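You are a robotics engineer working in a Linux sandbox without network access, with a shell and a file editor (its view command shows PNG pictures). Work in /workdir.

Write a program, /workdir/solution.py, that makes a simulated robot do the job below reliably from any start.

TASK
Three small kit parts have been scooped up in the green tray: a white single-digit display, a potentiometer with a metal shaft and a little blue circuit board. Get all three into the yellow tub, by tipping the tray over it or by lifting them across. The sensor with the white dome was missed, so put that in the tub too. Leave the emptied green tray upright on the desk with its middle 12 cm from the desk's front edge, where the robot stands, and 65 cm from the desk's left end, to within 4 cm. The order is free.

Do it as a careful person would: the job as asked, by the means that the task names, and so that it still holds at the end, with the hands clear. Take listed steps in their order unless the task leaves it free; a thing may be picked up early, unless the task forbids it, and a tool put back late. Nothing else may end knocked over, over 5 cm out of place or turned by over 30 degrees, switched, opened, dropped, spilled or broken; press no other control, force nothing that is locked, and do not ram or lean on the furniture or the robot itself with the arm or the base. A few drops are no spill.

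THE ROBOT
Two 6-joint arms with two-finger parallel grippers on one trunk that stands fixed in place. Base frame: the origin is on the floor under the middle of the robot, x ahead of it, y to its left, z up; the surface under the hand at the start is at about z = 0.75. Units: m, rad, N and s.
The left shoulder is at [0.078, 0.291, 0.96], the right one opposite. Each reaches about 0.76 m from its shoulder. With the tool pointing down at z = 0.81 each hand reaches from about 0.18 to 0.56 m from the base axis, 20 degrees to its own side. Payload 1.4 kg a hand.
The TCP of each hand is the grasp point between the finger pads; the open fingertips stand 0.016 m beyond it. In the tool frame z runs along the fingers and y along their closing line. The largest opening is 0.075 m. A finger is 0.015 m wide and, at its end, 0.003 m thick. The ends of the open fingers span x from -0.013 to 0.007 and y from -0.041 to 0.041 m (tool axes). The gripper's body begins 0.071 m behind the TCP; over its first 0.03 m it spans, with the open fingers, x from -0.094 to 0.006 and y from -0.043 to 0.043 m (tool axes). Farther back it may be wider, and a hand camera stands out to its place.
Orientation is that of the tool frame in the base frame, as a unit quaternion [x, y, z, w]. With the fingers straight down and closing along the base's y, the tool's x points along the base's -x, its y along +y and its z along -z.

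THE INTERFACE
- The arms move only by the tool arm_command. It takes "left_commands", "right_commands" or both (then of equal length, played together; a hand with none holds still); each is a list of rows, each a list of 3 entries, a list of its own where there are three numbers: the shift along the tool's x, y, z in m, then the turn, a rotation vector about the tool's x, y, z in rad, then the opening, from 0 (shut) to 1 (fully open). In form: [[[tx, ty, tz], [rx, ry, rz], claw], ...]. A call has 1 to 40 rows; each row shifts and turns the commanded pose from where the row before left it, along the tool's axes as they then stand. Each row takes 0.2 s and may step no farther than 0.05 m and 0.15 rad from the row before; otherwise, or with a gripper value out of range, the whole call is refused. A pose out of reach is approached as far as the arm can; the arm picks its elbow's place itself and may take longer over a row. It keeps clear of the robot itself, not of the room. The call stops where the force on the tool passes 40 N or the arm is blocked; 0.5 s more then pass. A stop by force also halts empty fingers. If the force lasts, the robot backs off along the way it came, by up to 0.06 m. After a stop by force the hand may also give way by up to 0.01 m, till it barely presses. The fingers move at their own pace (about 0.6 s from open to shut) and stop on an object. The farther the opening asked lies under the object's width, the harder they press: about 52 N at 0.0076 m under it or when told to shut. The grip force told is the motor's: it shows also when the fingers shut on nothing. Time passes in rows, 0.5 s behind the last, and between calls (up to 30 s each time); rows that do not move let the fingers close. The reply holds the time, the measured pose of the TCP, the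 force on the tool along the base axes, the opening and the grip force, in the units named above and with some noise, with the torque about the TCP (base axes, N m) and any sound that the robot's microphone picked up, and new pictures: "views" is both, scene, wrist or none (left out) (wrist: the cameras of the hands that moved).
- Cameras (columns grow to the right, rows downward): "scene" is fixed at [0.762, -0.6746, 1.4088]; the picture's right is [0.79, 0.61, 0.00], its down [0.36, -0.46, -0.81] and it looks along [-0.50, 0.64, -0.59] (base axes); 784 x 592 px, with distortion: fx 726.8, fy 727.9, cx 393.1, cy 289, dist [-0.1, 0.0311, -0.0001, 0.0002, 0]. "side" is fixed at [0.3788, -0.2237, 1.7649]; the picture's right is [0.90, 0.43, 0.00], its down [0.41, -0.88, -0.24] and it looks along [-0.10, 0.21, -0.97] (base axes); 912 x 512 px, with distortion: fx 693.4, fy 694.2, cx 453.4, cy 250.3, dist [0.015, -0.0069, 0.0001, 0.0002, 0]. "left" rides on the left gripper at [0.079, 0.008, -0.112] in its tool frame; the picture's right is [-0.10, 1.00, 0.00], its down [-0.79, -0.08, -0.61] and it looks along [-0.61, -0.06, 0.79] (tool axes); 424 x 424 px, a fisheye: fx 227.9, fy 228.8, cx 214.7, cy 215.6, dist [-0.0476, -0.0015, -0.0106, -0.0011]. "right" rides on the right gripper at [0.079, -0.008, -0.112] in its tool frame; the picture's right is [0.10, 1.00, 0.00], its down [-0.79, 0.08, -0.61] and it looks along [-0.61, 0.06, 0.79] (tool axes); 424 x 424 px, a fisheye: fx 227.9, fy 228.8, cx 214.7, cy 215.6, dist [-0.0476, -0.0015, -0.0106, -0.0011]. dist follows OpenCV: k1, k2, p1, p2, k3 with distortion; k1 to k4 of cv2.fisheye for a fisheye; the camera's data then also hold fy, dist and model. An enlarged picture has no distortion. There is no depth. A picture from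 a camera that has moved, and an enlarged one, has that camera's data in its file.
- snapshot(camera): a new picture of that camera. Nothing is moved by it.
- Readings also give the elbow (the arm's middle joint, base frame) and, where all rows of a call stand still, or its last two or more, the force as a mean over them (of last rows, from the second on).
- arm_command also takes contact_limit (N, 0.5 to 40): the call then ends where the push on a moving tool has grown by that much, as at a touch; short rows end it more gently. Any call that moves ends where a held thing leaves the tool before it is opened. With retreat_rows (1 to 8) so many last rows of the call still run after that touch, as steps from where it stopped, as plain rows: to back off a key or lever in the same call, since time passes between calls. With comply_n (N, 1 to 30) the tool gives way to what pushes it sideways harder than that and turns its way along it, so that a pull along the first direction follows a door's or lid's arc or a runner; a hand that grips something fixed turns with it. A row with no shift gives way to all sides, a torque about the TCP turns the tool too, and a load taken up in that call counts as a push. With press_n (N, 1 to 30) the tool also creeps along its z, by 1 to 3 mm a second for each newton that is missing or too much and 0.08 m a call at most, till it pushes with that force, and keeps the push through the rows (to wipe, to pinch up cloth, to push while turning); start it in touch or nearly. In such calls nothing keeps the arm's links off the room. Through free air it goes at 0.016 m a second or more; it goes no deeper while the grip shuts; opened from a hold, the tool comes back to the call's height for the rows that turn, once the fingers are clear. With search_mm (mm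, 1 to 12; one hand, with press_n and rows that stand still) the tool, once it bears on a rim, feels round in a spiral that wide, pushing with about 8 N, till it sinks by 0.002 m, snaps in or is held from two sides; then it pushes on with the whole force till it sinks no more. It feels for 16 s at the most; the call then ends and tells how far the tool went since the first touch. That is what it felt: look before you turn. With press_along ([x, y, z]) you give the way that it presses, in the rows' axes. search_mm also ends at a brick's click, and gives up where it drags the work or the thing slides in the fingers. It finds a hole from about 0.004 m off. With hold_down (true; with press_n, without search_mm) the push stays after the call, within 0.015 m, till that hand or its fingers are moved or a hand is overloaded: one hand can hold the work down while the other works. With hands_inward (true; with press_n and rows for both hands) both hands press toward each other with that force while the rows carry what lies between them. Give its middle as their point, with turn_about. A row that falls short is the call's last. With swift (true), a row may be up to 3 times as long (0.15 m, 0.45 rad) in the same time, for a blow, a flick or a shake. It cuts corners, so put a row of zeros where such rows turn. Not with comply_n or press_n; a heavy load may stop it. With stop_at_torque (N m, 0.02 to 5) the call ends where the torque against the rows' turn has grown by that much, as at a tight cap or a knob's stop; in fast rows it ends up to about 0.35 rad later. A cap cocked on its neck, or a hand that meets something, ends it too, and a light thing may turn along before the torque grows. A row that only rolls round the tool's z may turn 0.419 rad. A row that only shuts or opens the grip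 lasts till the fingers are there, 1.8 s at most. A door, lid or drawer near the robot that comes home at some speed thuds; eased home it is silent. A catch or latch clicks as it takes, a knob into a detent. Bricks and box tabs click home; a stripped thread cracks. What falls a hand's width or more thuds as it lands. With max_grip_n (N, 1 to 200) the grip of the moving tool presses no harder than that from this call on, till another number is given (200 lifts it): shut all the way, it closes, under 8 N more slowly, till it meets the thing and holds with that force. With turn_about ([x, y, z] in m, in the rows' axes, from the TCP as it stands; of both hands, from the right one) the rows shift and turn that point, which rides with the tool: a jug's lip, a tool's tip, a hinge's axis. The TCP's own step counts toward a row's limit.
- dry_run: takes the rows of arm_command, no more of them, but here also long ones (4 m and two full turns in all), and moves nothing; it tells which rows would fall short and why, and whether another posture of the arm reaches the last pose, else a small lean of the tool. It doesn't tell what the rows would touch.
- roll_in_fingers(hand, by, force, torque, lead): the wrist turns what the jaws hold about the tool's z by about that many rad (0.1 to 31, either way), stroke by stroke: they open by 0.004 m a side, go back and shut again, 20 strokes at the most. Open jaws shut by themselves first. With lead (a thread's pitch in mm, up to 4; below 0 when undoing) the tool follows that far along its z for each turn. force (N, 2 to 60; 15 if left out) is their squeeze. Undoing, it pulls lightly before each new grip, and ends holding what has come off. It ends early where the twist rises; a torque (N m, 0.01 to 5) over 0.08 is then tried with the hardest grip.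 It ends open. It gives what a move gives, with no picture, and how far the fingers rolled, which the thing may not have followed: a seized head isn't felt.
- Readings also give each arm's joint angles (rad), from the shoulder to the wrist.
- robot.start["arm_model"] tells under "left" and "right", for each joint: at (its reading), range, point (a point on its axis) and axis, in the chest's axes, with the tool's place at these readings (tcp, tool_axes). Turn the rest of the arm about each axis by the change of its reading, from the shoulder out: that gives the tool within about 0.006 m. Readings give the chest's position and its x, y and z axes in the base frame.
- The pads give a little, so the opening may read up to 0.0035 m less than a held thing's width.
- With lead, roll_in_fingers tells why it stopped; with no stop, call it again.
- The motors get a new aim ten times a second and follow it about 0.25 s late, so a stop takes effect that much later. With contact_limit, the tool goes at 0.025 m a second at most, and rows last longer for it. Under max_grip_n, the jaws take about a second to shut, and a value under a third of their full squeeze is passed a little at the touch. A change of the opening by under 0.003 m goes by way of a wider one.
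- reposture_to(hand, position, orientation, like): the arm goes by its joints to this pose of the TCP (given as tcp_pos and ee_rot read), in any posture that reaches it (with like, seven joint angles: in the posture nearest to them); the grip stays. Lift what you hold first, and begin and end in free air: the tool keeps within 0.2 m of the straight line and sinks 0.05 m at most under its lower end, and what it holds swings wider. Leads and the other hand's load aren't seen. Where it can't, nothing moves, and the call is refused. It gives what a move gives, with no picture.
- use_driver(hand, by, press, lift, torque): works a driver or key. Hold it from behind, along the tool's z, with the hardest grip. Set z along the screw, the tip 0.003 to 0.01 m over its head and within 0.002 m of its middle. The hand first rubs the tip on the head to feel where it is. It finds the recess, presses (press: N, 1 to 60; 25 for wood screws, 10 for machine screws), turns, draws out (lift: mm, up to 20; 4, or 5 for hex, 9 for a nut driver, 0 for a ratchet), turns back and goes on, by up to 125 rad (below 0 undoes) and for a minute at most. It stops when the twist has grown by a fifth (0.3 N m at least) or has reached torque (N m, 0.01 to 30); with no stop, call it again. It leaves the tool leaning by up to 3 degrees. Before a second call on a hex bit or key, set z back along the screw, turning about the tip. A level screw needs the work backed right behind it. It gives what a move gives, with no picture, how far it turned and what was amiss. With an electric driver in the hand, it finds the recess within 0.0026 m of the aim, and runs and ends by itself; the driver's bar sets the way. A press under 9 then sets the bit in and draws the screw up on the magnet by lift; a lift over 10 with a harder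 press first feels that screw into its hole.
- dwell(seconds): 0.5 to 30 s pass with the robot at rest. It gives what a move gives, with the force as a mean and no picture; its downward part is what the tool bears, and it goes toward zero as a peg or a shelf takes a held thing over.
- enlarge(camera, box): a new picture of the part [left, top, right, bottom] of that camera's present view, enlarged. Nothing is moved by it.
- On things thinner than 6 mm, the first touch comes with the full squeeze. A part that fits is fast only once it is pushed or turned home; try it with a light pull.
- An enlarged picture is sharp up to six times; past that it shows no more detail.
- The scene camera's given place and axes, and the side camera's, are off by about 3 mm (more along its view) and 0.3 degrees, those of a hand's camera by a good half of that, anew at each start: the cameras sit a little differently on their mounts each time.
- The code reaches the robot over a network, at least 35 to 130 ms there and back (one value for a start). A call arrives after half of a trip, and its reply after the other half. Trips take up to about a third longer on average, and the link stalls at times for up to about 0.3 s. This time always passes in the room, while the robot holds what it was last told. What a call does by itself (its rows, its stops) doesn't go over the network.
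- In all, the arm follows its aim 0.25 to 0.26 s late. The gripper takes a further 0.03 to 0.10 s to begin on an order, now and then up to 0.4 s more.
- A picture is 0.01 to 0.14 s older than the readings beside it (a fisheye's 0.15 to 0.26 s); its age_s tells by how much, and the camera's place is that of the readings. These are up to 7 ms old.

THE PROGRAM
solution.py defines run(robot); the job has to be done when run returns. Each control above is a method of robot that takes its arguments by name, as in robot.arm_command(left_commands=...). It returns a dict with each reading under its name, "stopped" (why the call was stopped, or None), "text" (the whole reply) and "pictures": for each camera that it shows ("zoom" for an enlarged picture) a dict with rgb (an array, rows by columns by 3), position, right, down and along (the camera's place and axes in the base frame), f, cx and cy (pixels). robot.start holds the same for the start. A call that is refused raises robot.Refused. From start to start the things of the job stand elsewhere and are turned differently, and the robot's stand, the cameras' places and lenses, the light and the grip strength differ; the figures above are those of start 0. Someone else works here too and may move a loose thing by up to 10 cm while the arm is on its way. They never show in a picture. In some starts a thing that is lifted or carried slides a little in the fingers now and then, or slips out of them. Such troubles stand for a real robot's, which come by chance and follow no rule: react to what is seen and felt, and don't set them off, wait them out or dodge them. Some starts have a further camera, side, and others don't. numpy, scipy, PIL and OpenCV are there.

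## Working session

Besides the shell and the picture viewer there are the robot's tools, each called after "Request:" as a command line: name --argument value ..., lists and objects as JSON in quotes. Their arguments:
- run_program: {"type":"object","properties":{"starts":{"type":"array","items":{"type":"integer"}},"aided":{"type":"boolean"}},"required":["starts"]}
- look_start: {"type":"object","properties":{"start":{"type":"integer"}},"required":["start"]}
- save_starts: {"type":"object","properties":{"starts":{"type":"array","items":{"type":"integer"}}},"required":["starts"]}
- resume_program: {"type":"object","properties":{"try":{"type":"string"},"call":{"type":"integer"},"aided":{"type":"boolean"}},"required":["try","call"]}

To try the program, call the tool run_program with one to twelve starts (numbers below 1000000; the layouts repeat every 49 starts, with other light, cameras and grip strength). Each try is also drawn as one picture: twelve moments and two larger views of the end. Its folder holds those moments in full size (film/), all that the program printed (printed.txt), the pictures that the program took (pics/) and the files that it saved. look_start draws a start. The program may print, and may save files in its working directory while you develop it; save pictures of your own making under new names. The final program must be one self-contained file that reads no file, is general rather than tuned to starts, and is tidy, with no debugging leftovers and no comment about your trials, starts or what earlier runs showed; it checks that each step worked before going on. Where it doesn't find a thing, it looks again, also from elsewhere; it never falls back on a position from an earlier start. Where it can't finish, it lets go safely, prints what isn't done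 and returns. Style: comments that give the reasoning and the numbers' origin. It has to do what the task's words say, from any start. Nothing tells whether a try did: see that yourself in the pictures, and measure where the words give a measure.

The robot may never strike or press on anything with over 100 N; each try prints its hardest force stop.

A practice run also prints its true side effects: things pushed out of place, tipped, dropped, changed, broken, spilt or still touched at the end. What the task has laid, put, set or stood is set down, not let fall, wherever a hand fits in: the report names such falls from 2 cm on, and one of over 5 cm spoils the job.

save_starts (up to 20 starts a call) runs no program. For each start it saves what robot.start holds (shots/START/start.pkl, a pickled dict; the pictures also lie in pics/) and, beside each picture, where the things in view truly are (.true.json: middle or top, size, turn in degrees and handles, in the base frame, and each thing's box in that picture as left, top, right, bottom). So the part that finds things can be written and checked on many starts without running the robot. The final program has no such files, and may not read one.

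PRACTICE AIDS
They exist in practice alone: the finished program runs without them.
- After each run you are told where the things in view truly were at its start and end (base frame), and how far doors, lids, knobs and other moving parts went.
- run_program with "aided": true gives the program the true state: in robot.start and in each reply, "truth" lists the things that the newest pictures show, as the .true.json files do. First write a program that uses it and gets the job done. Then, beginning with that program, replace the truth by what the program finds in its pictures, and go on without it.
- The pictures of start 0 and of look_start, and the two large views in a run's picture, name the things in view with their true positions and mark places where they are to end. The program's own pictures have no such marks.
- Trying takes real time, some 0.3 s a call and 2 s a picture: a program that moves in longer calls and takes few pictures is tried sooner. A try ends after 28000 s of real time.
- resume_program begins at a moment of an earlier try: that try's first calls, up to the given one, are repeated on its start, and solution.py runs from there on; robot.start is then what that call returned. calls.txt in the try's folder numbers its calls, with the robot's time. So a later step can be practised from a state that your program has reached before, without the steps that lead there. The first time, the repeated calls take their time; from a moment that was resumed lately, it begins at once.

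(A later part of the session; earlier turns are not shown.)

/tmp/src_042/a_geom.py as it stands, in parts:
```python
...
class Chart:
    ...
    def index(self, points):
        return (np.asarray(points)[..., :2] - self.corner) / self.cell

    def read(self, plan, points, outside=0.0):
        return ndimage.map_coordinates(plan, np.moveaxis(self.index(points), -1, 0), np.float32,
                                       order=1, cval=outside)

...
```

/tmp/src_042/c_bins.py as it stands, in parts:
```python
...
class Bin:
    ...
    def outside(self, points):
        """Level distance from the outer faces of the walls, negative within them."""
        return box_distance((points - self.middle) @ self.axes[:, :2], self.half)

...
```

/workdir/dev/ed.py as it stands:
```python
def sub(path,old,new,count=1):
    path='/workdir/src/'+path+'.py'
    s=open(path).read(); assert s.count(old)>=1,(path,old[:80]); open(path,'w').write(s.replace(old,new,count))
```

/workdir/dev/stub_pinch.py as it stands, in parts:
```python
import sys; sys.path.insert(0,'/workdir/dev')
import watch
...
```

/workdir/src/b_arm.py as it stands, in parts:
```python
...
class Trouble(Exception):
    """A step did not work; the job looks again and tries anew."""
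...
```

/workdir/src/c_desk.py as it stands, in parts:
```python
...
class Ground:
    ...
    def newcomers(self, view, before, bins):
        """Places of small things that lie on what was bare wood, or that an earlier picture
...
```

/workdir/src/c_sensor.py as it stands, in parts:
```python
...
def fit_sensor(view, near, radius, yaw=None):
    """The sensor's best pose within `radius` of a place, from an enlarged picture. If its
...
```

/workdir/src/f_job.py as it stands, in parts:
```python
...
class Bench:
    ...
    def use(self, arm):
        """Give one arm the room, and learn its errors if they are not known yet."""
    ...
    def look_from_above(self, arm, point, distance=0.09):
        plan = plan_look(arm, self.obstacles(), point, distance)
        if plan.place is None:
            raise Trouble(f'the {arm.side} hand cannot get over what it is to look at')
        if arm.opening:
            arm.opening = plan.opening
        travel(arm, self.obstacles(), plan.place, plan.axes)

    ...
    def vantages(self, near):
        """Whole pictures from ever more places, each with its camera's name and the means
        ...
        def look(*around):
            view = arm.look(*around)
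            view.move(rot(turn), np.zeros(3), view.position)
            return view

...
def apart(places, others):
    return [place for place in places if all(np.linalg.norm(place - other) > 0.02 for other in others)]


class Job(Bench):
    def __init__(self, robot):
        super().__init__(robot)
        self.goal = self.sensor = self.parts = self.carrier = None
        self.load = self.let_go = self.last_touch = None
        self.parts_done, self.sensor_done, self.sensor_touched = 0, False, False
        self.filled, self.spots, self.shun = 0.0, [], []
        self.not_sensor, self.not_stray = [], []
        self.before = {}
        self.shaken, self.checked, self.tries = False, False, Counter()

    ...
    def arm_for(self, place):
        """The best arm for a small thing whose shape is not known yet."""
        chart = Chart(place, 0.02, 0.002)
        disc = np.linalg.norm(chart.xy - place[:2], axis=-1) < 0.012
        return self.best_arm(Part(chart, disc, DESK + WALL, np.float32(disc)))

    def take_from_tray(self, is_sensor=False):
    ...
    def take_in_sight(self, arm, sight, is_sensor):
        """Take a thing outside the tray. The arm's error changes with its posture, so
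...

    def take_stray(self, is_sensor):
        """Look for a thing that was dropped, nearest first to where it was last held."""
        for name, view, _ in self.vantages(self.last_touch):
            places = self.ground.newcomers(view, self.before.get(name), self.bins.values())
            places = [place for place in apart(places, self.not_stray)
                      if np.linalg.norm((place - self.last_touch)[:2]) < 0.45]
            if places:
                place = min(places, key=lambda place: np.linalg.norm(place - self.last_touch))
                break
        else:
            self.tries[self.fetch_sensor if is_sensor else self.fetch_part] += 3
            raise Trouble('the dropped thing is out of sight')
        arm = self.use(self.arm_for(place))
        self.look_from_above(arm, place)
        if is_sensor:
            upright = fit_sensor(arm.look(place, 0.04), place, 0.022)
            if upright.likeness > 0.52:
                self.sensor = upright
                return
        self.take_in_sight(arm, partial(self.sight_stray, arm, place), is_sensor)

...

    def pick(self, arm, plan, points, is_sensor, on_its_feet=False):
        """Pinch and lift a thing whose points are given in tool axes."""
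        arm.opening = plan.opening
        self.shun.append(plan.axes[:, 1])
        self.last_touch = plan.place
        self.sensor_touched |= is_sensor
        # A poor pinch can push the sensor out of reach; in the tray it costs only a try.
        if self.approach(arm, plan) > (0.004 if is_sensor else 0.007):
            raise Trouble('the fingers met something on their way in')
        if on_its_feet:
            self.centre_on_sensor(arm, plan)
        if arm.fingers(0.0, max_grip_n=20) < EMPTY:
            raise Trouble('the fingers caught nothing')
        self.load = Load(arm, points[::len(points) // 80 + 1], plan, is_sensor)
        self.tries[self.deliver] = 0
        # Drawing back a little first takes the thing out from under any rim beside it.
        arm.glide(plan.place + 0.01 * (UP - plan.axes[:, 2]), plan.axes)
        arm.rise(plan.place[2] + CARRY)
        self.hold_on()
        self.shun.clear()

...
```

```bash
cd /workdir; cat src/a_geom.py src/c_bins.py
```

```text
from collections import Counter, namedtuple
from contextlib import suppress
from copy import copy
from functools import cached_property, partial

import cv2
import numpy as np
from scipy import ndimage
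from scipy.optimize import least_squares
from scipy.spatial import cKDTree
from scipy.spatial.transform import Rotation

DESK = 0.75
UP = np.array([0.0, 0.0, 1.0])


# ---------------------------------------------------------------- geometry

def rot(vector):
    """Rotation matrix (or a stack of them) from a rotation vector."""
    return Rotation.from_rotvec(vector).as_matrix()


def rotvec(matrix):
    return Rotation.from_matrix(matrix).as_rotvec()


def heading(angle):
    """Level unit vector (or a stack of them) at this angle from the base's x."""
    return np.stack([np.cos(angle), np.sin(angle), np.zeros_like(angle)], -1)


def wrap(angle, period=2 * np.pi):
    return (angle + period / 2) % period - period / 2


def dot(a, b):
    return np.sum(a * b, -1)


def unit(vectors):
    return vectors / (np.linalg.norm(vectors, axis=-1, keepdims=True) + 1e-12)


def degrees(first, last, step):
    return np.radians(np.arange(first, last + 0.01, step))


def climb(score, start, spread, rounds=5, count=300):
    """The best place for a score that has no usable slope: sample round the start, then
    ever more closely round the best tenth. `spread` has one direction in each row."""
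    random = np.random.default_rng(0)
    middle, scatter, best = start, spread.T @ spread, [start]
    for _ in range(rounds):
        trials = np.vstack([best[0], middle, random.multivariate_normal(middle, scatter, count)])
        values = score(trials)
        best = trials[np.argsort(-values)[:count // 10]]
        middle, scatter = best[:count // 30].mean(0), np.cov(best.T) + 0.05 * scatter
    return best[0], values.max()


def grid(*axes):
    """All combinations of the given values, one flat array for each axis."""
    return [values.ravel() for values in np.meshgrid(*axes, indexing='ij')]


def tool_axes(yaw, tilt=0.0, roll=0.0):
    """The tool pointing down, leant by `tilt` so that its tips point toward the
    heading `yaw`, then rolled about its fingers. With no roll the closing line is
    level and the camera trails behind the heading."""
    angles = np.stack(np.broadcast_arrays(yaw, np.pi - np.asarray(tilt), roll), -1)
    return Rotation.from_euler('ZYZ', angles).as_matrix()


def box_distance(offsets, half):
    """Distance from a rectangle or a box round the origin, negative within it."""
    beyond = abs(offsets) - half
    return np.linalg.norm(np.maximum(beyond, 0), axis=-1) + np.minimum(beyond.max(-1), 0)


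def extruded(level, above):
    """Distance from an upright solid, given that from its outline and that over its top."""
    return (np.hypot(np.maximum(level, 0), np.maximum(above, 0))
            + np.minimum(np.maximum(level, above), 0))


def robot_distance(points):
    """Distance from the beam across the robot's front and from the shoulders on it, as
    pictures of the robot show them."""
    beam = box_distance(points - [0.05, 0.0, 0.83], [0.12, 0.425, 0.03])
    level = np.hypot(points[..., 0] - 0.06, abs(points[..., 1]) - 0.3) - 0.052
    return np.minimum(beam, extruded(level, points[..., 2] - 1.12))


def past_beam(eye, points):
    """Whether the lines of sight to points on the desk pass the beam by 1 cm."""
    rays = (eye - points) / (eye - points)[..., 2:]
    return np.all([robot_distance(points + rays * (z - points[..., 2:])) > 0.01
                   for z in (0.80, 0.83, 0.86)], 0)


class View:
    """A picture together with the model of the camera that took it."""

    def __init__(self, picture):
        self.rgb = picture['rgb']
        self.position = np.array(picture['position'], float)
        u, _, vt = np.linalg.svd([picture['right'], picture['down'], picture['along']])
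        self.axes = u @ vt
        self.focal = np.array([picture['f'], picture.get('fy', picture['f'])])
        self.centre = np.array([picture['cx'], picture['cy']])
        self.fisheye = picture.get('model') == 'fisheye'
        k = list(picture.get('dist', np.zeros(5)))
        # The tangential terms (0.0002 at most) move no pixel by more than 0.2.
        radial = k[:4] if self.fisheye else [k[0], k[1], k[4]]
        self.lens = np.poly1d(radial[::-1] + [1.0])
        self.size = np.array(self.rgb.shape[1::-1])
        self.hand = np.zeros(self.rgb.shape[:2], np.float32)

    def project(self, points):
        """Pixels of base-frame points; far outside the picture for unseen ones."""
        local = (np.asarray(points) - self.position) @ self.axes.T
        sideways = np.hypot(local[..., 0], local[..., 1]) + 1e-12
        angle = np.arctan2(sideways, local[..., 2])
        radius = angle if self.fisheye else np.tan(np.minimum(angle, 1.4))
        scale = radius * self.lens(radius ** 2) / sideways
        pixels = self.centre + self.focal * local[..., :2] * scale[..., None]
        # The fisheye's image circle ends near 1.03 rad from its axis.
        return np.where((angle < (1.03 if self.fisheye else 1.4))[..., None], pixels, -1e4)

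    def rays(self, pixels):
        flat = (np.asarray(pixels, float) - self.centre) / self.focal
        bent = np.linalg.norm(flat, axis=-1, keepdims=True) + 1e-12
        radius = bent
        for _ in range(8):
            radius = bent / self.lens(radius ** 2)
        angle = radius if self.fisheye else np.arctan(radius)
        return np.concatenate([flat / bent * np.sin(angle), np.cos(angle)], -1) @ self.axes

    def on_plane(self, pixels, z):
        """Where the pixels' rays meet the level plane at height z."""
        rays = self.rays(pixels)
        return self.position + rays * (z - self.position[2]) / np.minimum(rays[..., 2:], -0.02)

    def shows(self, points):
        """Whether points are in the picture, behind neither the hand nor the beam."""
        return (self.sample(self.hand, points, outside=1.0) < 0.1) & past_beam(self.position, points)

    def sample(self, image, points, outside=0.0):
        """Values of an image of this view's size where the points appear in it."""
        pixels = self.project(points)
        return ndimage.map_coordinates(image, [pixels[..., 1], pixels[..., 0]], np.float32,
                                       order=1, cval=outside)

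    def box_around(self, point, radius):
        """The part of the picture that holds a ball of this radius."""
        ball = point + radius * np.vstack([self.axes, -self.axes])
        pixels = self.project(ball[self.project(ball)[:, 0] > -1e3])
        if len(pixels) < 3:
            return None
        low = np.clip(pixels.min(0), 0, self.size).astype(int)
        high = np.clip(pixels.max(0), 0, self.size).astype(int)
        return [*low.tolist(), *high.tolist()] if min(high - low) >= 12 else None

    def move(self, turn, shift, pivot):
        """Turn the camera about a pivot and shift it, to correct its given place."""
        self.position = pivot + turn @ (self.position - pivot) + shift
        self.axes = self.axes @ turn.T

    @cached_property
    def colours(self):
        return Colours(self.rgb)


def take_picture(robot, camera, box=None):
    if box:
        return View(robot.enlarge(camera=camera, box=box)['pictures']['zoom'])
    return View(robot.snapshot(camera=camera)['pictures'][camera])


class Colours:
    """A picture's colours as logarithmic ratios, which shade leaves almost alone."""

    def __init__(self, rgb):
        # The small offset keeps the grain of black pixels from counting as colour.
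        self.rgb = cv2.GaussianBlur(rgb, (0, 0), 0.8).astype(np.float32) + 2
        red, green, blue = np.moveaxis(self.rgb, -1, 0)
        self.light = self.rgb.max(-1)
        self.shade = np.log(self.rgb.mean(-1) + 6)
        self.red, self.blue = np.log(red / green), np.log(blue / green)
        # (red, blue) is near (-0.3, -0.4) on the tray, (0.4, -1 or less) on the tub,
        # (0.3, -0.4) on wood and (0, -0.1) on white things, each give or take 0.13.
        # The limits lie between these.
        lit = self.light > 14
        self.green = lit & (self.red < -0.12) & (self.blue < -0.18)
        self.yellow = lit & (self.red > 0.15) & (self.blue < -0.72)
        self.wood = lit & (self.red > 0.17) & (self.blue < -0.2) & ~self.yellow
        self.grey = (abs(self.red) < 0.17) & (abs(self.blue + 0.09) < 0.2)


class Outline:
    """Points on a thing's edges, as offsets from its middle, that are turned and shifted
    until they lie on the edges of a picture. `leeway` is the likely size of that motion."""

    def __init__(self, view, middle, arms, normals, tangents, leeway):
        self.view, self.middle, self.leeway = view, middle, np.array(leeway)
        self.arms, self.normals, self.tangents = arms, normals, tangents
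        self.motion = np.zeros(6)

    def placed(self, offsets, motion=None):
        motion = self.motion if motion is None else motion
        return self.middle + motion[3:] + offsets @ rot(motion[:3]).T

    def profiles(self, image, reach, outward):
        """The image across each edge, `reach` to either side of a line moved `outward`."""
        across = np.linspace(-reach, reach, 61)[:, None] + outward
        return self.view.sample(image, self.placed(self.arms[:, None] + self.normals[:, None] * across), np.nan)

    def snap(self, strength, reach, least):
        """Move to where each profile is strongest. Tells by how much (m) each point misses."""
        view, strength = self.view, np.nan_to_num(strength)
        peak, last = strength.argmax(1), strength.shape[1] - 1
        found = (strength.max(1) > least) & (peak > 0) & (peak < last)
        misses = np.full(len(peak), np.inf)
        if found.sum() < 20:
            return misses
        on_edge = self.arms[found] + self.normals[found] * reach * (2 * peak[found, None] / last - 1)
        seen = view.project(self.placed(on_edge))
        square = unit(view.project(self.placed(on_edge + 0.001 * self.tangents[found])) - seen)[:, ::-1] * [1, -1]
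        pixel = np.linalg.norm(self.middle - view.position) / view.focal[0]

        def misfit(motion):
            off = dot(view.project(self.placed(self.arms[found], motion)) - seen, square) * pixel
            return np.r_[off, 0.0001 * motion / self.leeway]

        fit = least_squares(misfit, self.motion, loss='cauchy', f_scale=max(0.0001, reach / 15),
                            x_scale=self.leeway, max_nfev=6)
        self.motion, misses[found] = fit.x, abs(fit.fun[:-6])
        return misses


class Chart:
    """A level grid of square cells on which pictures are laid out as a plan."""

    def __init__(self, middle, half, cell):
        self.cell = cell
        self.corner = np.asarray(middle)[:2] - half
        counts = np.round(2 * np.broadcast_to(half, 2) / cell).astype(int) + 1
        self.xy = self.corner + cell * np.moveaxis(np.indices(counts), 0, -1)

    def at(self, z):
        return np.concatenate([self.xy, np.full_like(self.xy[..., :1], z)], -1)

    def index(self, points):
        return (np.asarray(points)[..., :2] - self.corner) / self.cell

    def read(self, plan, points, outside=0.0):
        return ndimage.map_coordinates(plan, np.moveaxis(self.index(points), -1, 0), np.float32,
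                                       order=1, cval=outside)

    def disc(self, radius):
        size = 2 * int(round(radius / self.cell)) + 1
        return cv2.getStructuringElement(cv2.MORPH_ELLIPSE, (size, size))

    def grow(self, mask, radius):
        """A mask widened by `radius`, or narrowed if that is negative."""
        change = cv2.dilate if radius > 0 else cv2.erode
        return change(mask.astype(np.uint8), self.disc(abs(radius))) > 0

    def depth(self, mask):
        """How far each cell lies within the mask."""
        return self.cell * cv2.distanceTransform(mask.astype(np.uint8), cv2.DIST_L2, 5)

    def peaks(self, plan, apart, count):
        """The highest local maxima, as (value, place)."""
        top = (plan == cv2.dilate(plan, self.disc(apart / 2))) & (plan > 0)
        found = []
        for value, place in sorted(zip(plan[top], self.xy[top]), key=lambda peak: -peak[0]):
            if all(np.linalg.norm(place - other) > apart for _, other in found):
                found.append((value, place))
            if len(found) == count:
                break
        return found


# All of the desk that either hand can reach, with a margin.
WORKSPACE = Chart((0.48, -0.05), np.array([0.40, 0.75]), 0.003)
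from a_geom import *


# ---------------------------------------------------------------- tray and tub

# Outer sizes. `ridge` weighs red, green and blue so that the lit top of the rim stands
# out both from the shaded walls and from the wood. `period` is the turn that looks alike.
Kind = namedtuple('Kind', 'name length width height colour ridge period')
TRAY = Kind('green tray', 0.130, 0.090, 0.0242, 'green', (-0.7, 1.0, 0.0), np.pi)
TUB = Kind('yellow tub', 0.074, 0.074, 0.050, 'yellow', (0.5, 0.5, -1.0), np.pi / 2)
WALL = 0.002


class Bin:
    """The tray or the tub, standing upright on the desk; `rough` until its rim is fitted."""

    def __init__(self, kind, place, yaw, rough=False):
        self.kind, self.yaw, self.rough = kind, yaw, rough
        self.middle = np.array([place[0], place[1], DESK + kind.height])
        self.axes = rot(UP * yaw)
        self.half = np.array([kind.length, kind.width]) / 2

    def outside(self, points):
        """Level distance from the outer faces of the walls, negative within them."""
        return box_distance((points - self.middle) @ self.axes[:, :2], self.half)

    def distance(self, points):
        """Distance from the walls."""
        level = abs(self.outside(points) + WALL / 2) - WALL / 2
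        return extruded(level, points[..., 2] - self.middle[2])

    def corners(self, drop=0.0):
        signs = np.array([(1, 1), (-1, 1), (-1, -1), (1, -1)])
        return self.middle + (signs * self.half) @ self.axes[:, :2].T - UP * drop

    def rim(self):
        """Points along the rim's outer edge, short of the round corners, and their normals."""
        points, normals = [], []
        corners = self.corners()
        for first, second in zip(corners, np.roll(corners, -1, 0)):
            length = np.linalg.norm(second - first)
            along = (second - first) / length
            steps = np.arange(0.008, length - 0.0079, 0.003)
            points.append(first + steps[:, None] * along)
            normals.append(np.tile(np.cross(along, UP), (len(steps), 1)))
        return np.vstack(points), np.vstack(normals)

    def silhouette(self, view, chart, z):
        """The cells that the bin takes up in a view that is laid out at height z."""
        rays = np.vstack([self.corners(), self.corners(self.kind.height)]) - view.position
        cells = chart.index(view.position + rays * (z - view.position[2]) / rays[:, 2:])[:, ::-1]
        mask = np.zeros(chart.xy.shape[:2], np.uint8)
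        cv2.fillConvexPoly(mask, cv2.convexHull(np.int32(cells * 16)), 1, shift=4)
        return mask


class Hollow:
    """The inside of a bin. A hand that reaches into it cannot be on both sides of a wall,
    so all round the inside counts as solid."""

    def __init__(self, container):
        self.container = container

    def distance(self, points):
        return extruded(-self.container.outside(points) - WALL, points[..., 2] - self.container.middle[2])


def find_bin(view, kind):
    """The place where a patch of the bin's colour has the bin's outline, or None."""
    top = DESK + kind.height
    if view.position[2] < top + 0.03:
        return None
    colour = getattr(view.colours, kind.colour).astype(np.float32)
    # Wood speaks against the bin; other colours may be contents, a label or a finger.
    votes = colour - 0.9 * view.colours.wood - 0.1 * (1 - colour)
    spread = cv2.blur(view.sample(colour, WORKSPACE.at(top)),
                      (int(kind.width / WORKSPACE.cell),) * 2)
    best_score, best = 0.4, None
    for share, place in WORKSPACE.peaks(spread, 0.05, 3):
        if share < 0.3:
            break
        chart = Chart(place, 0.14, 0.0015)
        plan, coloured = (view.sample(image, chart.at(top)) for image in (votes, colour))
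        for yaw in np.arange(0, kind.period, np.radians(3)):
            shape = Bin(kind, place, yaw).silhouette(view, chart, top)
            ring = cv2.dilate(shape, chart.disc(0.012)) - shape
            scores = (cv2.filter2D(plan, -1, np.float32(shape), borderType=0)
                      - cv2.filter2D(coloured, -1, np.float32(ring), borderType=0)) / shape.sum()
            if scores.max() > best_score:
                best_score = scores.max()
                best = Bin(kind, chart.xy[np.unravel_index(scores.argmax(), scores.shape)], yaw, True)
    return best


def fit_rim(view, guess, level):
    """Fit the rim to the picture's ridges. Gives the turn about its middle, the shift and
    the share of the rim that was found. `level` is for a camera whose tilt is known."""
    ridge = ndimage.gaussian_filter(view.rgb @ np.float32(guess.kind.ridge), 0.7)
    points, normals = guess.rim()
    ends = abs(normals @ guess.axes[:, 0]) > 0.5
    rim = Outline(view, guess.middle, points - guess.middle, normals, np.cross(normals, UP),
                  [0.01, 0.01, 0.1, 0.02, 0.02, 0.0005] if level else [0.1, 0.1, 0.1, 0.02, 0.02, 0.02])
    tilts = [(0, 0)] if level else [(0, 0), (1, 0), (-1, 0), (0, 1), (0, -1)]
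    best_motion, best_share = np.zeros(6), 0.0
    for tilt in tilts:
        rim.motion = np.r_[0.08 * np.array(tilt), np.zeros(4)]
        for reach in (0.010, 0.006, 0.003, 0.0015, 0.001):
            # The rim's top is a stripe that is brighter than what lies on either side of it.
            # Where the outer wall is turned away, its edge against the desk is plainer still.
            across = partial(rim.profiles, ridge, reach)
            rise, fall = across(-0.0004) - across(0.0004), across(0.0004 - WALL) - across(-0.0004 - WALL)
            skyline = dot(view.position - rim.placed(rim.arms), normals) < 0.003
            fitting = rim.snap(np.minimum(rise, fall) + 0.3 * (rise + fall)
                               + skyline[:, None] * np.maximum(rise, 0), reach, 2) < 0.00025
        # Two parallel sides alone would leave the bin free to slide along them.
        share = min(fitting[ends].mean(), fitting[~ends].mean())
        if share > best_share:
            best_motion, best_share = rim.motion, share
        if share > 0.8:
            break
    return best_motion[:3], best_motion[3:], best_share


def refined(view, guess, enough):
    """The bin as a camera of known tilt shows it near a guess, if `enough` of its rim is found."""
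    turned, shift, share = fit_rim(view, guess, level=True) if guess else (0, 0, 0)
    return Bin(guess.kind, guess.middle + shift, guess.yaw + turned[2]) if share > enough else None
```

```bash
cd /workdir; cat src/d_plan.py; cat dev/build.py dev/ed.py dev/sh.py
```

```text
from b_arm import *
from c_desk import *
from c_sensor import *


# ---------------------------------------------------------------- keeping clear

PAD = np.array([-0.002, 0.0, 0.009])


def hand_shape(side):
    """Points on a shut hand in tool axes, each with the share of the half opening by which
    it moves along y and the room that it should have."""
    points = []
    for z in np.r_[0.0145:-0.026:-0.004, -0.030:-0.061:-0.0075]:
        edge, thickness = np.interp(z, STATIONS, SLANTED_EDGE), np.interp(z, STATIONS, THICKNESS)
        for x in np.linspace(edge, 0.006, int((0.006 - edge) / 0.009) + 2):
            points += [(x, finger * y, z, finger) for finger in (1, -1) for y in (0, thickness)]
    # Nothing else may stand between the fingers either.
    points += [(x, 0, 0.0145, share) for x in (-0.005, 0.005) for share in np.linspace(-0.75, 0.75, 7)]
    x, y, z = grid(np.linspace(-0.094, 0.006, 8), np.linspace(-0.043, 0.043, 6), [-0.065, -0.1])
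    points += list(zip(x, y, z, 0 * x))
    # The camera is a cube of 20 mm on a rod, 8 mm to the hand's own side.
    points += [(x, 0, -0.117, 0) for x in np.arange(0.02, 0.08, 0.01)]
    cube = np.stack(grid(*[[-0.01, 0.0, 0.01]] * 3), -1) @ rot([0, np.radians(37.6), 0])
    points += [(*point, 0) for point in cube + [0.085, 0.008 * side, -0.121]]
    points = np.array(points)
    # A wrong angle counts for more the farther a point is from the fingertips.
    room = np.interp(np.linalg.norm(points[:, :3] - PAD, axis=1), [0.0, 0.06], [0.004, 0.007])
    return points[:, :3], points[:, 3], room


HANDS = {'left': hand_shape(1), 'right': hand_shape(-1)}


def tips_below(axes, opening):
    """How far the lowest corner of the fingertips lies under the TCP."""
    up = axes[..., 2, :]
    return (0.006 * abs(up[..., 0]) + (opening / 2 + 0.003) * abs(up[..., 1])
            - 0.0145 * up[..., 2])


def crowding(arm, obstacles, places, axes, openings, load=None):
    """For each pose, how much room (m) the hand and its load lack."""
    shape, shares, room = HANDS[arm.side]
    shape = np.tile(shape, (len(places), 1, 1))
    shape[..., 1] += np.multiply.outer(np.broadcast_to(openings, len(places)) / 2, shares)
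    if load is not None:
        shape = np.concatenate([shape, np.tile(load, (len(places), 1, 1))], 1)
        room = np.r_[room, np.full(len(load), 0.006)]
    points, as_read = (at[:, None] + shape @ np.swapaxes(turned, 1, 2) for at, turned in (
        (places, axes), arm.chain.forward(arm.solve(places, axes))))
    # Going by its own readings, the robot will not bring a hand within 10 to 14 mm of itself.
    gap = np.minimum(robot_distance(as_read) - 0.008, points[..., 2] - DESK + 0.002)
    low = points[..., 2] < DESK + TUB.height + 0.015
    for obstacle in obstacles:
        gap[low] = np.minimum(gap[low], obstacle.distance(points[low]))
    lack = np.maximum(room - gap, 0)
    # The sum tells a wall that cuts through the hand from one that only grazes it.
    return lack.max(1) + 0.03 * lack.sum(1)


def cheapest(costs, usable, extra):
    """The usable candidate with the least sum of its cost and a dearer `extra` cost,
    as (index, sum). Candidates that cannot win any more are not worked out."""
    order = np.flatnonzero(usable)[np.argsort(costs[usable])]
    best, least = None, np.inf
    for first in range(0, min(len(order), 6000), 150):
        batch = order[first:first + 150]
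        if costs[batch[0]] >= least:
            break
        totals = costs[batch] + extra(batch)
        if totals.min() < least:
            best, least = batch[totals.argmin()], totals.min()
    return best, least


def travel(arm, obstacles, place, axes, load=None, speed=0.18, lifts=(0, 0.03, 0.06, 0.1, 0.16)):
    """Go to a pose by the lowest way that has room."""
    start = arm.poses(arm.joints)
    best, least = None, np.inf
    for lift in lifts:
        height = min(start[0][2], place[2]) + lift
        stops = [arm.joints]
        stops += [arm.solve(np.r_[at[:2], height], turned)
                  for at, turned in (start, (place, axes)) if at[2] < height]
        stops.append(arm.solve(place, axes))
        path = np.vstack([arm.way(first, last) for first, last in zip(stops, stops[1:])])
        lack = crowding(arm, obstacles, *arm.poses(path), max(arm.width, arm.opening), load)
        excess = lack.max() - max(lack[0], lack[-1])
        if excess < least:
            best, least = path, excess
        if excess < 0.0005:
            break
    if least > 0.012:
        raise Trouble(f'the {arm.side} hand has no clear way')
    arm.follow(best, speed)
    arm.anchor()
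    if np.linalg.norm(arm.pose[0] - arm.poses(best[-1])[0]) > 0.03:
        raise Trouble(f'the {arm.side} hand did not get where it was sent')


# ---------------------------------------------------------------- choosing poses

# Costs have no unit: 1 is a slight drawback, such as a millimetre of missing room.
Plan = namedtuple('Plan', 'cost place axes opening')
NO_PLAN = Plan(np.inf, None, None, None)
# The fingers run in to a grasp over the first length, and wait the second above its start.
RUN_IN, HOVER = 0.018, 0.028
# A load is lifted this far: 2 cm clear of the tub, the highest thing near.
CARRY = TUB.height + 0.02


def shunned(axes, shun):
    """The cost of trying again along closing lines that have failed."""
    return sum(3 * (abs(axes[..., 1] @ failed) > np.cos(np.radians(12))) for failed in shun)


def plan_look(arm, obstacles, point, distance):
    """A pose from which the camera looks steeply down on a point, past the fingers."""
    yaw, tilt, aside, ahead = grid(degrees(-90, 90, 10), degrees(-21, 72, 3),
                                   [0.04, 0.02, 0.0, -0.02], distance + np.array([0, 0.03, 0.07]))
    axes = tool_axes(arm.bearing(point) + yaw, tilt)
    target = np.stack([aside, 0 * aside, ahead], -1)
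    places = point - dot(axes, target[:, None])
    sight = dot(axes, (target - arm.eye.position)[:, None])
    slant = np.arccos(-sight[:, 2] / np.linalg.norm(sight, axis=1))
    around = point + 0.04 * heading(degrees(0, 345, 15))
    hidden = 1 - past_beam((point - sight)[:, None], around).mean(1)
    costs = (10 * abs(slant - 0.2) + 8 * abs(yaw) + abs(tilt) + 50 * (0.04 - aside)
             + 20 * (ahead - distance) + 50 * hidden)
    usable = arm.reaches(places, axes) & (places[:, 2] > DESK + 0.075)
    best, cost = cheapest(costs, usable, lambda k: 1000 * crowding(
        arm, obstacles, places[k] - 0.015 * UP, axes[k], arm.FULL_OPENING))
    return NO_PLAN if best is None else Plan(cost, places[best], axes[best], arm.FULL_OPENING)


def plan_lookout(arm, front, points):
    """A high pose over the desk's front edge from which the camera sees two points."""
    bearing, span, height, turn, tilt = grid(degrees(-30, 80, 10), np.linspace(0.2, 0.55, 8),
                                             np.linspace(1.05, 1.2, 4), degrees(-45, 45, 15),
                                             degrees(-20, 20, 10))
    axes = tool_axes(front.inward + turn, tilt)
    places = arm.chain.base * [1, 1, 0] + span[:, None] * heading(bearing) + height[:, None] * UP
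    sights = (points - places[:, None]) @ axes - arm.eye.position
    ahead, aside, down = np.moveaxis(sights * [-1, 1, 1], -1, 0)
    behind_fingers = (ahead > 0.45 * down) & (abs(aside) < 0.4 * down)
    near_border = np.maximum(np.arccos(unit(sights) @ arm.eye.axes[2]) - 0.8, 0)
    # High up and as far from one point as from the other, a wrong place matters least.
    costs = (10 * abs(np.diff(np.log(dot(sights, sights)))[:, 0]) - 10 * height + abs(tilt) + abs(turn)
             + 10 * abs((places - front.point) @ heading(front.inward) - 0.15)
             + (5 * behind_fingers + 30 * near_border).sum(1))
    best = np.where(arm.spare(places, axes) > 0.2, costs, np.inf).argmin()
    # Shut, the fingers hide the least.
    return Plan(costs[best], places[best], axes[best], 0.004)


def best_plan(arm, obstacles, propose, axes, steps, load=None):
    """The cheapest plan that `propose` makes of a row of numbers. Each third of the grid
    with these `axes` gives its best row, which is then improved by about the given steps."""
    def lack(plans, k=slice(None)):
        return 1000 * crowding(arm, obstacles, plans.place[k], plans.axes[k], plans.opening[k], load)

    def score(rows):
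        plans = propose(*rows.T)
        return -plans.cost - lack(plans)

    starts = []
    for rows in np.array_split(np.stack(grid(*axes), -1), 3):
        plans = propose(*rows.T)
        index, cost = cheapest(plans.cost, np.isfinite(plans.cost), partial(lack, plans))
        if index is not None:
            starts.append((cost, rows[index]))
    best = NO_PLAN
    for cost, row in sorted(starts, key=lambda start: start[0]):
        # Climbing seldom takes more than two thirds off a cost.
        if cost < 3 * best.cost - 3:
            row, value = climb(score, row, np.diag(steps), rounds=8, count=200)
            if -value < best.cost:
                best = Plan(-value, *(field[0] for field in propose(*row[:, None])[1:]))
    return best


def plan_grasp(arm, obstacles, thing, shun=(), like=None):
    """A pinch across a small thing: if possible not along a closing line in `shun`, and
    with the tool's axes much `like` the given ones."""
    middle = thing.core
    narrowest = np.ptp(thing.cloud @ heading(degrees(0, 178, 2)).T, axis=0).min()

    def propose(yaw, tilt, roll, ahead, play, clear):
        # The play on either side and the tips' height cover the errors of sight and of aim.
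        play, clear = np.clip(play, thing.PLAY, 0.007), np.clip(clear, 0.0, 0.002)
        axes = tool_axes(arm.bearing(middle) + yaw, tilt, roll)
        closing = axes[..., 1]
        low, high = (edge((thing.cloud - middle) @ closing.T, 0) for edge in (np.min, np.max))
        openings = np.minimum(high - low + 2 * play, arm.FULL_OPENING)
        forward = unit(np.cross(closing, UP))
        upward = np.cross(forward, closing)
        places = middle + closing * (low + high)[:, None] / 2 + forward * ahead[:, None] - axes @ PAD
        sunk = thing.floor + clear + tips_below(axes, openings) - places[:, 2]
        places += upward * (sunk / upward[:, 2])[:, None]
        slope = np.degrees(abs(np.arcsin(closing[:, 2])))
        askew = np.degrees(abs(wrap(np.arctan2(closing[:, 1], closing[:, 0]) - thing.yaw, np.pi / 2)))
        # Pads that do not reach some way past the thing's middle squeeze it away; under their
        # straight edge it is drawn nearer instead, so that edge needs 3 mm less.
        x, _, z = np.einsum('ni,nij->jn', middle - places, axes)
        cover = np.min([STATIONS[-1] - z, 0.009 - x, 0.75 * (x - np.interp(z, STATIONS, SLANTED_EDGE))], 0)
        # Pads hold best on flat sides and with a level closing line; the less they reach past
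        # a thing, the less they can meet; at 15 degrees of lean their wedge stands upright.
        costs = (250 * (high - low - narrowest) + 0.12 * askew + 0.2 * slope
                 + 1e6 * np.maximum(0.0055 - cover, 0) ** 2 + 1000 * (0.009 - play - clear)
                 + 150 * abs(ahead + 0.008) + 3 * abs(tilt - np.radians(15)) + 0.7 * abs(yaw)
                 + shunned(axes, shun))
        if like is not None:
            costs += 15 * np.linalg.norm(axes - like, axis=(1, 2))
        # The farthest things can only be had with the elbow at its limit.
        spare = arm.spare(places, axes)
        costs += np.where(spare > 0.025, 8 * np.maximum(0.25 - spare, 0), np.inf)
        return Plan(costs, places, axes, openings)

    return best_plan(arm, obstacles, propose,
                     (degrees(-105, 105, 7.5), degrees(0, 63, 3), degrees(-40, 40, 10),
                      [-0.007, -0.002, 0.003], [0.006], [0.002]), [0.06, 0.04, 0.06, 0.002, 0.001, 0.001])


def plan_release(arm, obstacles, tub, load, opening, taken=(), shun=()):
    """A pose that holds the load (points in tool axes) just over the tub's floor, away
    from the spots that are `taken` and, if possible, from the closing lines in `shun`."""
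    # Where things lie already, the load stays a little higher, so as not to press on them.
    least_gap = 0.012 if taken else 0.007

    def propose(yaw, tilt, lean, along, across, gap):
        gap, facing = np.clip(gap, least_gap, 0.03), arm.bearing(tub.middle) + yaw
        axes = rot(lean[:, None] * heading(facing)) @ tool_axes(facing, tilt)
        spots = tub.middle + heading(facing) * along[:, None] + heading(facing + np.pi / 2) * across[:, None]
        places = spots - axes @ load.mean(0)
        below = np.maximum(-(axes[:, 2] @ load.T).min(1), tips_below(axes, opening))
        places[:, 2] = DESK + WALL + gap + below
        # From 2 cm on, a thing is dropped rather than set down.
        costs = (3 * abs(tilt - np.radians(15)) + 0.7 * abs(yaw) + 5 * abs(lean) + 200 * (gap - least_gap)
                 + 800 * np.maximum(gap - 0.016, 0) + shunned(axes, shun))
        for spot in taken or [tub.middle]:
            costs += 100 * np.maximum(0.025 - np.linalg.norm(spots - spot, axis=1), 0)
        usable = arm.reaches(places, axes) & arm.reaches(places + CARRY * UP, axes)
        # The fingers are made wider than they are, to keep them well off the walls.
        return Plan(np.where(usable, costs, np.inf), places, axes, np.full(len(yaw), opening + 0.004))

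    plan = best_plan(arm, [*obstacles, Hollow(tub)], propose,
                     (degrees(-105, 105, 10), degrees(-10, 50, 10), degrees(-15, 15, 15),
                      [-0.016, -0.008, 0.0, 0.01], [-0.008, 0.0, 0.008], [0.014]),
                     [0.1, 0.08, 0.08, 0.004, 0.004, 0.003], load)
    return plan._replace(opening=opening)


def plan_shift(arm, obstacles, contents, tray, goal):
    """Where to pinch a wall of the tray and where to set it down, as two plans."""
    opening = 0.020
    wall, slide, flip, tilt, turn, goal_x, goal_y = grid(
        np.arange(4), [-0.025, 0.0, 0.025], [0, np.pi], degrees(0, 54, 3), degrees(-30, 30, 15),
        [-0.012, 0.0, 0.012], [-0.012, 0.0, 0.012])
    normal = tray.yaw + wall * np.pi / 2
    yaw = normal + np.pi / 2 + flip
    grips = (heading(normal) * (tray.half[wall % 2] - WALL / 2)[:, None]
             + heading(normal + np.pi / 2) * slide[:, None])
    axes, end_axes = tool_axes(yaw, tilt), tool_axes(yaw + turn, tilt)
    places = tray.middle + grips - axes @ PAD
    # The tips go 15 mm down the 22 mm of the wall's inside.
    places[:, 2] = tray.middle[2] - 0.015 + tips_below(axes, opening)
    goals = np.stack([goal[0] + goal_x, goal[1] + goal_y, 0 * turn + tray.middle[2]], -1)
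    ends = goals + dot(rot(turn[:, None] * UP), (places - tray.middle)[:, None])
    costs = (3 * abs(tilt - np.radians(15)) + 4 * abs(turn) + 60 * abs(slide) + (wall % 2 == 0)
             + 300 * np.hypot(goal_x, goal_y) + 0.7 * abs(wrap(yaw - arm.bearing(tray.middle))))
    usable = np.all([arm.reaches(at + lift * UP, turned) for lift in (0, RUN_IN + HOVER)
                     for at, turned in ((places, axes), (ends, end_axes))], 0)
    rim = tray.rim()[0] - tray.middle

    def lack(k):
        outline = goals[k, None] + rim @ np.swapaxes(rot(turn[k, None] * UP), 1, 2) - 0.015 * UP
        gap = np.min([obstacle.distance(outline).min(1) for obstacle in obstacles], 0)
        return (1000 * crowding(arm, obstacles + contents, places[k], axes[k], opening)
                + 1000 * crowding(arm, obstacles, ends[k], end_axes[k], opening)
                + 300 * np.maximum(0.02 - gap, 0))

    best, cost = cheapest(costs, usable, lack)
    if best is None:
        return NO_PLAN, NO_PLAN
    return (Plan(cost, places[best], axes[best], opening),
            Plan(cost, ends[best], end_axes[best], opening))
"""Joins src/*.py into one file: python build.py [out]"""
import re,sys
parts=[open('/workdir/src/%s.py'%n).read() for n in('a_geom','b_arm','c_bins','c_desk','c_sensor','d_plan','f_job')]
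head=open('/workdir/src/head.txt').read()
body=[re.sub(r'^from [a-f]_\w+ import \*\n','',p,flags=re.M).strip('\n') for p in parts]
open(sys.argv[1] if len(sys.argv)>1 else '/workdir/solution.py','w').write(head+'\n\n\n'.join(body)+'\n')
def sub(path,old,new,count=1):
    path='/workdir/src/'+path+'.py'
    s=open(path).read(); assert s.count(old)>=1,(path,old[:80]); open(path,'w').write(s.replace(old,new,count))
# python sh.py pattern cols size tag1 tag2 ... : montage of logged pictures
from data import *
pat,cols,size=sys.argv[1],int(sys.argv[2]),int(sys.argv[3]); ims=[];lab=[]
for p in pat.split(','):
  for e in logs(p):
    if any(e['tag']==t or (t.endswith('*') and e['tag'].startswith(t[:-1])) for t in sys.argv[4:]):
        i=e['v'].rgb[...,::-1]; k=size/max(i.shape[:2]); i=cv2.resize(i,None,fx=k,fy=k,interpolation=cv2.INTER_AREA)
        if not e['tag'].startswith(('parked','zoom s')) and e['v'].position[2]<1.35: i=i[::-1,::-1]
        ims.append(np.ascontiguousarray(i)); lab.append(e['run'][9:]+' #%d '%e['n']+e['tag'])
mont(ims,'/tmp/a.png',cols,1.0,lab)
```

```bash
cd /workdir; grep -l "left the tool\|slipped\|leaves" runs/*/notes.txt; grep -h -i "TEXT" runs/*/notes.txt | sed 's/^ *[0-9.]* #[0-9]* *//' | cut -c1-110 | sed 's/[0-9.-]\+/N/g' | sort | uniq -c | sort -rn | head -30
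```

```text
runs/010_start8/notes.txt
runs/014_start1/notes.txt
runs/014_start23/notes.txt
runs/015_start23/notes.txt
runs/021_start12/notes.txt
runs/027_start26/notes.txt
runs/028_start988/notes.txt
runs/031_start1003/notes.txt
runs/031_start988/notes.txt
runs/038_start0/notes.txt
runs/041_start0/notes.txt
runs/042_start1003/notes.txt
runs/042_start1006/notes.txt
runs/043_start1003/notes.txt
runs/043_start1006/notes.txt
runs/043_start991/notes.txt
    127 TEXT None ["right hand out of reach, approached as far as the arm can: row N (row N: the arm would meet the ro
    114 TEXT None ['stops so far: N, the hardest at N N']
     32 TEXT None ["left hand out of reach, approached as far as the arm can: row N (row N: the arm would meet the rob
     21 TEXT stopped in row N (right hand): the force on the tool passed its limit at N N (the readings are from afte
     14 TEXT None ["right hand out of reach, approached as far as the arm can: row N (row N: the arm would meet the 
     13 TEXT stopped in row N (right hand): the held thing left the tool; the commanded pose is now the measured one [
     11 TEXT None ['stops so far: N']
      5 TEXT stopped in row N (right hand): the held thing left the tool; the commanded pose is now the measured one 
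      1 TEXT stopped in row N (left hand): the held thing left the tool; the commanded pose is now the measured one ['
      1 TEXT stopped in row N (left hand): the arm was blocked (arm near the robot's body); the commanded pose is now
      1 TEXT None ['right hand out of reach, approached as far as the arm can: row N (row N: the arm is stretched; sho
      1 TEXT None ['right hand out of reach, approached as far as the arm can: row N (row N: joint N at its end (N is 
      1 TEXT None ['right hand out of reach, approached as far as the arm can: row N (row N: joint N at its end (N i
      1 TEXT None ["right hand out of reach, approached as far as the arm can: row N (row N: the arm can't take that p
```

View /workdir/start0/pics/000_scene.png

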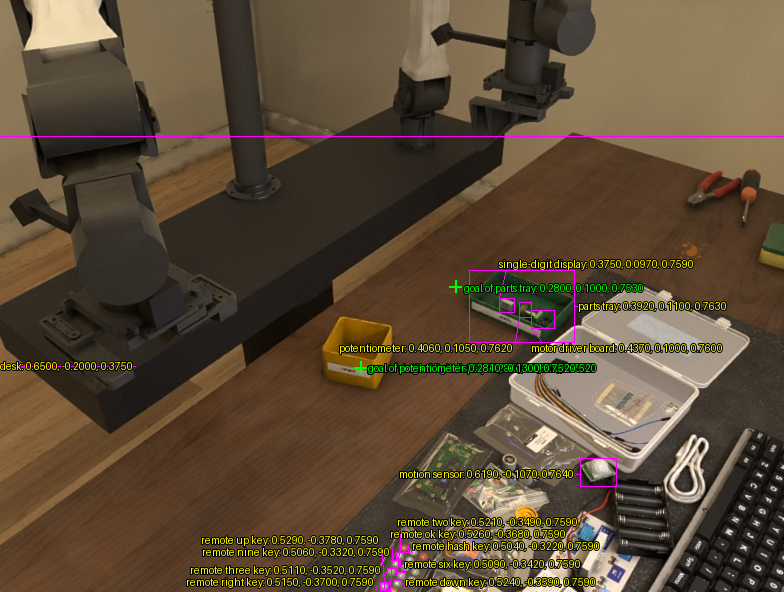

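```bash
cd /workdir; for r in 028_start988 031_start988 043_start991 043_start1006 042_start1006 043_start1003; do echo "=== $r"; grep -n -B6 -A14 "left the tool" runs/$r/notes.txt | cut -c1-190 | head -48; done
```

```text
=== 028_start988
9- 44.3 #24   fit_sensor [ 0.7168 -0.0087  0.7632] 0.49
10- 44.3 #24 sight 0.49 [ 0.7183 -0.0101  0.7616] 143.0
11- 50.7 #28 approach right 1.2  21.2 y  16 t 57 r -24 o 38.7 err [-0.1  0.  -1.2] bend 0.22
12- 53.1 #29   fingers 0.0 0.026
13- 54.5 #30    MOVED motion sensor [ 0.721 -0.009  0.767] -> [ 0.714 -0.01   0.785] -35.0 0
14- 60.5 #34    MOVED motion sensor [ 0.713 -0.011  0.837] -> [0.443 0.145 0.761] -131.0 150
15: 60.5 #34    TEXT stopped in row 11 (right hand): the held thing left the tool; the commanded pose is now the measured one ['heard: thud', 'stopped in row 11 (right hand): the held thing 
16- 60.5 #34 == recover
17- 62.1 #35   fingers 0.0 0.0
18- 68.0 #39 survey [-2.1 -2.4] -0.0 [-0.9 -2.7] 0.2
19- 76.3 #42   fit_sensor [ 0.7183 -0.0101  0.7616] 0.21
20- 76.3 #42 TROUBLE sight_sensor the sensor is not where it seemed to be
21- 76.3 #42 == recover
22- 82.8 #46 survey [-2.  -2.5] -0.0 [-1.  -2.7] 0.2
=== 031_start988
10- 44.9 #24 sight 0.49 [ 0.7177 -0.0103  0.7615] 144.0
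11- 51.4 #28 approach right 1.4  24.1 y  15 t 58 r -27 o 38.8 err [-0.4  1.  -0.9] bend 0.34
12- 54.0 #29   fingers 0.0 0.0245
13- 55.4 #30    MOVED motion sensor [ 0.722 -0.008  0.765] -> [ 0.716 -0.011  0.783] -35.0 5
14- 62.4 #34    MOVED motion sensor [ 0.714 -0.012  0.834] -> [0.388 0.077 0.888] -51.0 42
15- 66.0 #37    MOVED motion sensor [0.388 0.077 0.888] -> [0.385 0.151 0.762] 72.0 139
16: 66.0 #37    TEXT stopped in row 9 (right hand): the held thing left the tool; the commanded pose is now the measured one ['heard: thud', 'stopped in row 9 (right hand): the held thing le
17- 66.0 #37 == recover
18- 67.6 #38    MOVED motion sensor [0.385 0.151 0.762] -> [0.388 0.146 0.761] 81.0 146
19- 67.6 #38   fingers 0.0 0.0
20- 73.4 #42 survey [-1.9 -2.6] -0.0 [-0.9 -2.7] 0.2
21- 81.8 #45   fit_sensor [ 0.7177 -0.0103  0.7615] 0.2
22- 81.8 #45 TROUBLE sight_sensor the sensor is not where it seemed to be
23- 81.8 #45 == recover
24- 88.4 #49 survey [-1.9 -2.6] -0.0 [-0.4 -3.1] 0.2
=== 043_start991
31-111.6 #67   sharp ('0.52', array([ 1.8,  1.6, -0.2]), np.float64(-1.7))
32-111.6 #67   tracked ('0.52', array([-1. ,  3.9, -0.3]), np.float64(-1.7))
33-117.4 #71   fingers 0.0 0.0257
34-118.8 #72    MOVED motion sensor [ 0.72  -0.01   0.764] -> [ 0.711 -0.014  0.784] -39.0 0
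35-125.7 #76    MOVED motion sensor [ 0.711 -0.015  0.837] -> [0.451 0.092 0.764] 56.0 161
36-125.7 #76    MOVED spent cell tub [0.439 0.088 0.752] -> [0.443 0.088 0.752] -103.0 None
37:125.7 #76    TEXT stopped in row 14 (right hand): the held thing left the tool; the commanded pose is now the measured one ['stopped in row 14 (right hand): the held thing left the tool; 
38-125.7 #76 == recover
39-127.2 #77   fingers 0.0 0.0
40-133.1 #82 survey [-1.1  0.1] -0.0 [-0.5  0.3] -0.4
=== 043_start1006
33-116.7 #71   tracked None
34-119.3 #72    MOVED motion sensor [ 0.724 -0.062  0.764] -> [ 0.729 -0.06   0.764] -14.0 0
35-119.3 #72   fingers 0.0 0.0244
36-120.8 #73    MOVED motion sensor [ 0.729 -0.06   0.764] -> [ 0.721 -0.061  0.782] -17.0 4
37-127.8 #77    MOVED motion sensor [ 0.722 -0.061  0.835] -> [ 0.493 -0.107  0.886] -66.0 45
38-131.4 #80    MOVED motion sensor [ 0.493 -0.107  0.886] -> [ 0.527 -0.124  0.761] -33.0 150
39:131.4 #80    TEXT stopped in row 9 (right hand): the held thing left the tool; the commanded pose is now the measured one ['stopped in row 9 (right hand): the held thing left the tool; th
40-131.4 #80 == recover
41-133.0 #81   fingers 0.0 0.0
42-138.1 #86 survey [-0.3 -1.1] 0.1 [-0.8 -1.1] 0.4
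=== 042_start1006
30-100.6 #58 approach right 0.7  19.4 y  26 t 57 r -23 o 38.5 err [ 0.6 -0.5  0.1] bend 0.36
31-103.0 #59    MOVED motion sensor [ 0.724 -0.061  0.764] -> [ 0.731 -0.054  0.765] -20.0 4
32-103.0 #59   fingers 0.0 0.0254
33-104.5 #60    MOVED motion sensor [ 0.731 -0.054  0.765] -> [ 0.724 -0.056  0.782] -22.0 9
34-111.6 #64    MOVED motion sensor [ 0.723 -0.057  0.835] -> [ 0.497 -0.104  0.878] -66.0 44
35-116.6 #67    MOVED motion sensor [ 0.497 -0.104  0.879] -> [ 0.733 -0.054  0.763] 63.0 141
36:116.6 #67    TEXT stopped in row 16 (right hand): the held thing left the tool; the commanded pose is now the measured one ['stopped in row 16 (right hand): the held thing left the tool; 
37-116.6 #67 == recover
38-118.2 #68   fingers 0.0 0.0
39-123.9 #73 survey [-0.6 -1.2] 0.1 [-0.4 -1.3] -0.2
=== 043_start1003
29-107.2 #64 approach right 0.9  21.4 y  15 t 57 r -28 o 39.5 err [-0.5  0.6 -0.4] bend 0.36
30-108.3 #66   sharp ('0.43', array([2.1, 3.4, 0. ]), np.float64(1.3))
31-108.3 #66   tracked ('0.43', array([1.2, 4. , 0. ]), np.float64(1.3))
32-114.1 #70    MOVED motion sensor [ 0.723 -0.013  0.764] -> [ 0.728 -0.008  0.765] -20.0 7
33-114.1 #70   fingers 0.0 0.0236
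34-115.5 #71    MOVED motion sensor [ 0.728 -0.008  0.765] -> [ 0.735 -0.004  0.768] -58.0 31
35:115.5 #71    TEXT stopped in row 4 (right hand): the held thing left the tool; the commanded pose is now the measured one ['stopped in row 4 (right hand): the held thing left the tool; th
36-115.5 #71 == recover
37-117.0 #72   fingers 0.0 0.0
38-118.8 #73   fingers 0.02 0.02
39-126.8 #79 survey [-4.7 -2.7] 0.1 [-4.1 -2.6] 0.6
```

```bash
cd /workdir; cp -r src /tmp/src_044; cat > /tmp/e.py <<'EOF'
import sys; sys.path.insert(0,'/workdir/dev')
from ed import sub
sub('f_job','''        self.load = self.let_go = self.last_touch = None
        self.parts_done, self.sensor_done, self.sensor_touched = 0, False, False
''','''        self.load = self.let_go = None
        # For 'part' and 'sensor': how many are in the tub, and where one was last touched.
        self.done, self.lost_at = Counter(), {}
''')
s=open('/workdir/src/f_job.py').read()
a=s.index("    def take_stray(self"); b=s.index("    def pick(self")
s=s[:a]+'''    def take_stray(self, what):
        """Look for a thing that was lost, nearest first to where that happened."""
        lost_at = self.lost_at[what]
        for name, view, _ in self.vantages(lost_at):
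            places = self.ground.newcomers(view, self.before.get(name), self.bins.values())
            places = [place for place in apart(places, self.not_stray)
                      if np.linalg.norm((place - lost_at)[:2]) < 0.3]
            if places:
                place = min(places, key=lambda place: np.linalg.norm(place - lost_at))
                break
        else:
            del self.lost_at[what]
            # What slipped out over the tub and lies nowhere round it has fallen in.
            if self.bins[TUB].outside(lost_at) > 0.03:
                raise Trouble(f'the lost {what} is out of sight')
            self.done[what] += 1
            return
        arm = self.use(self.arm_for(place))
        self.look_from_above(arm, place)
        if what == 'sensor':
            upright = fit_sensor(arm.look(place, 0.04), place, 0.022)
            if upright.likeness > 0.52:
                self.sensor = upright
                return
        self.take_in_sight(arm, partial(self.sight_stray, arm, place), what)

    def fetch_part(self):
        self.take_stray('part')

    def fetch_sensor(self):
        self.take_from_tray('sensor')
        if not self.parts:
            self.take_stray('sensor')
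        self.parts = []

'''+s[b:]
open('/workdir/src/f_job.py','w').write(s)
EOF
echo later; grep -n "is_sensor\|last_touch\|parts_done\|sensor_done\|sensor_touched" src/f_job.py dev/watch.py | wc -l
```

```text
later
31
```

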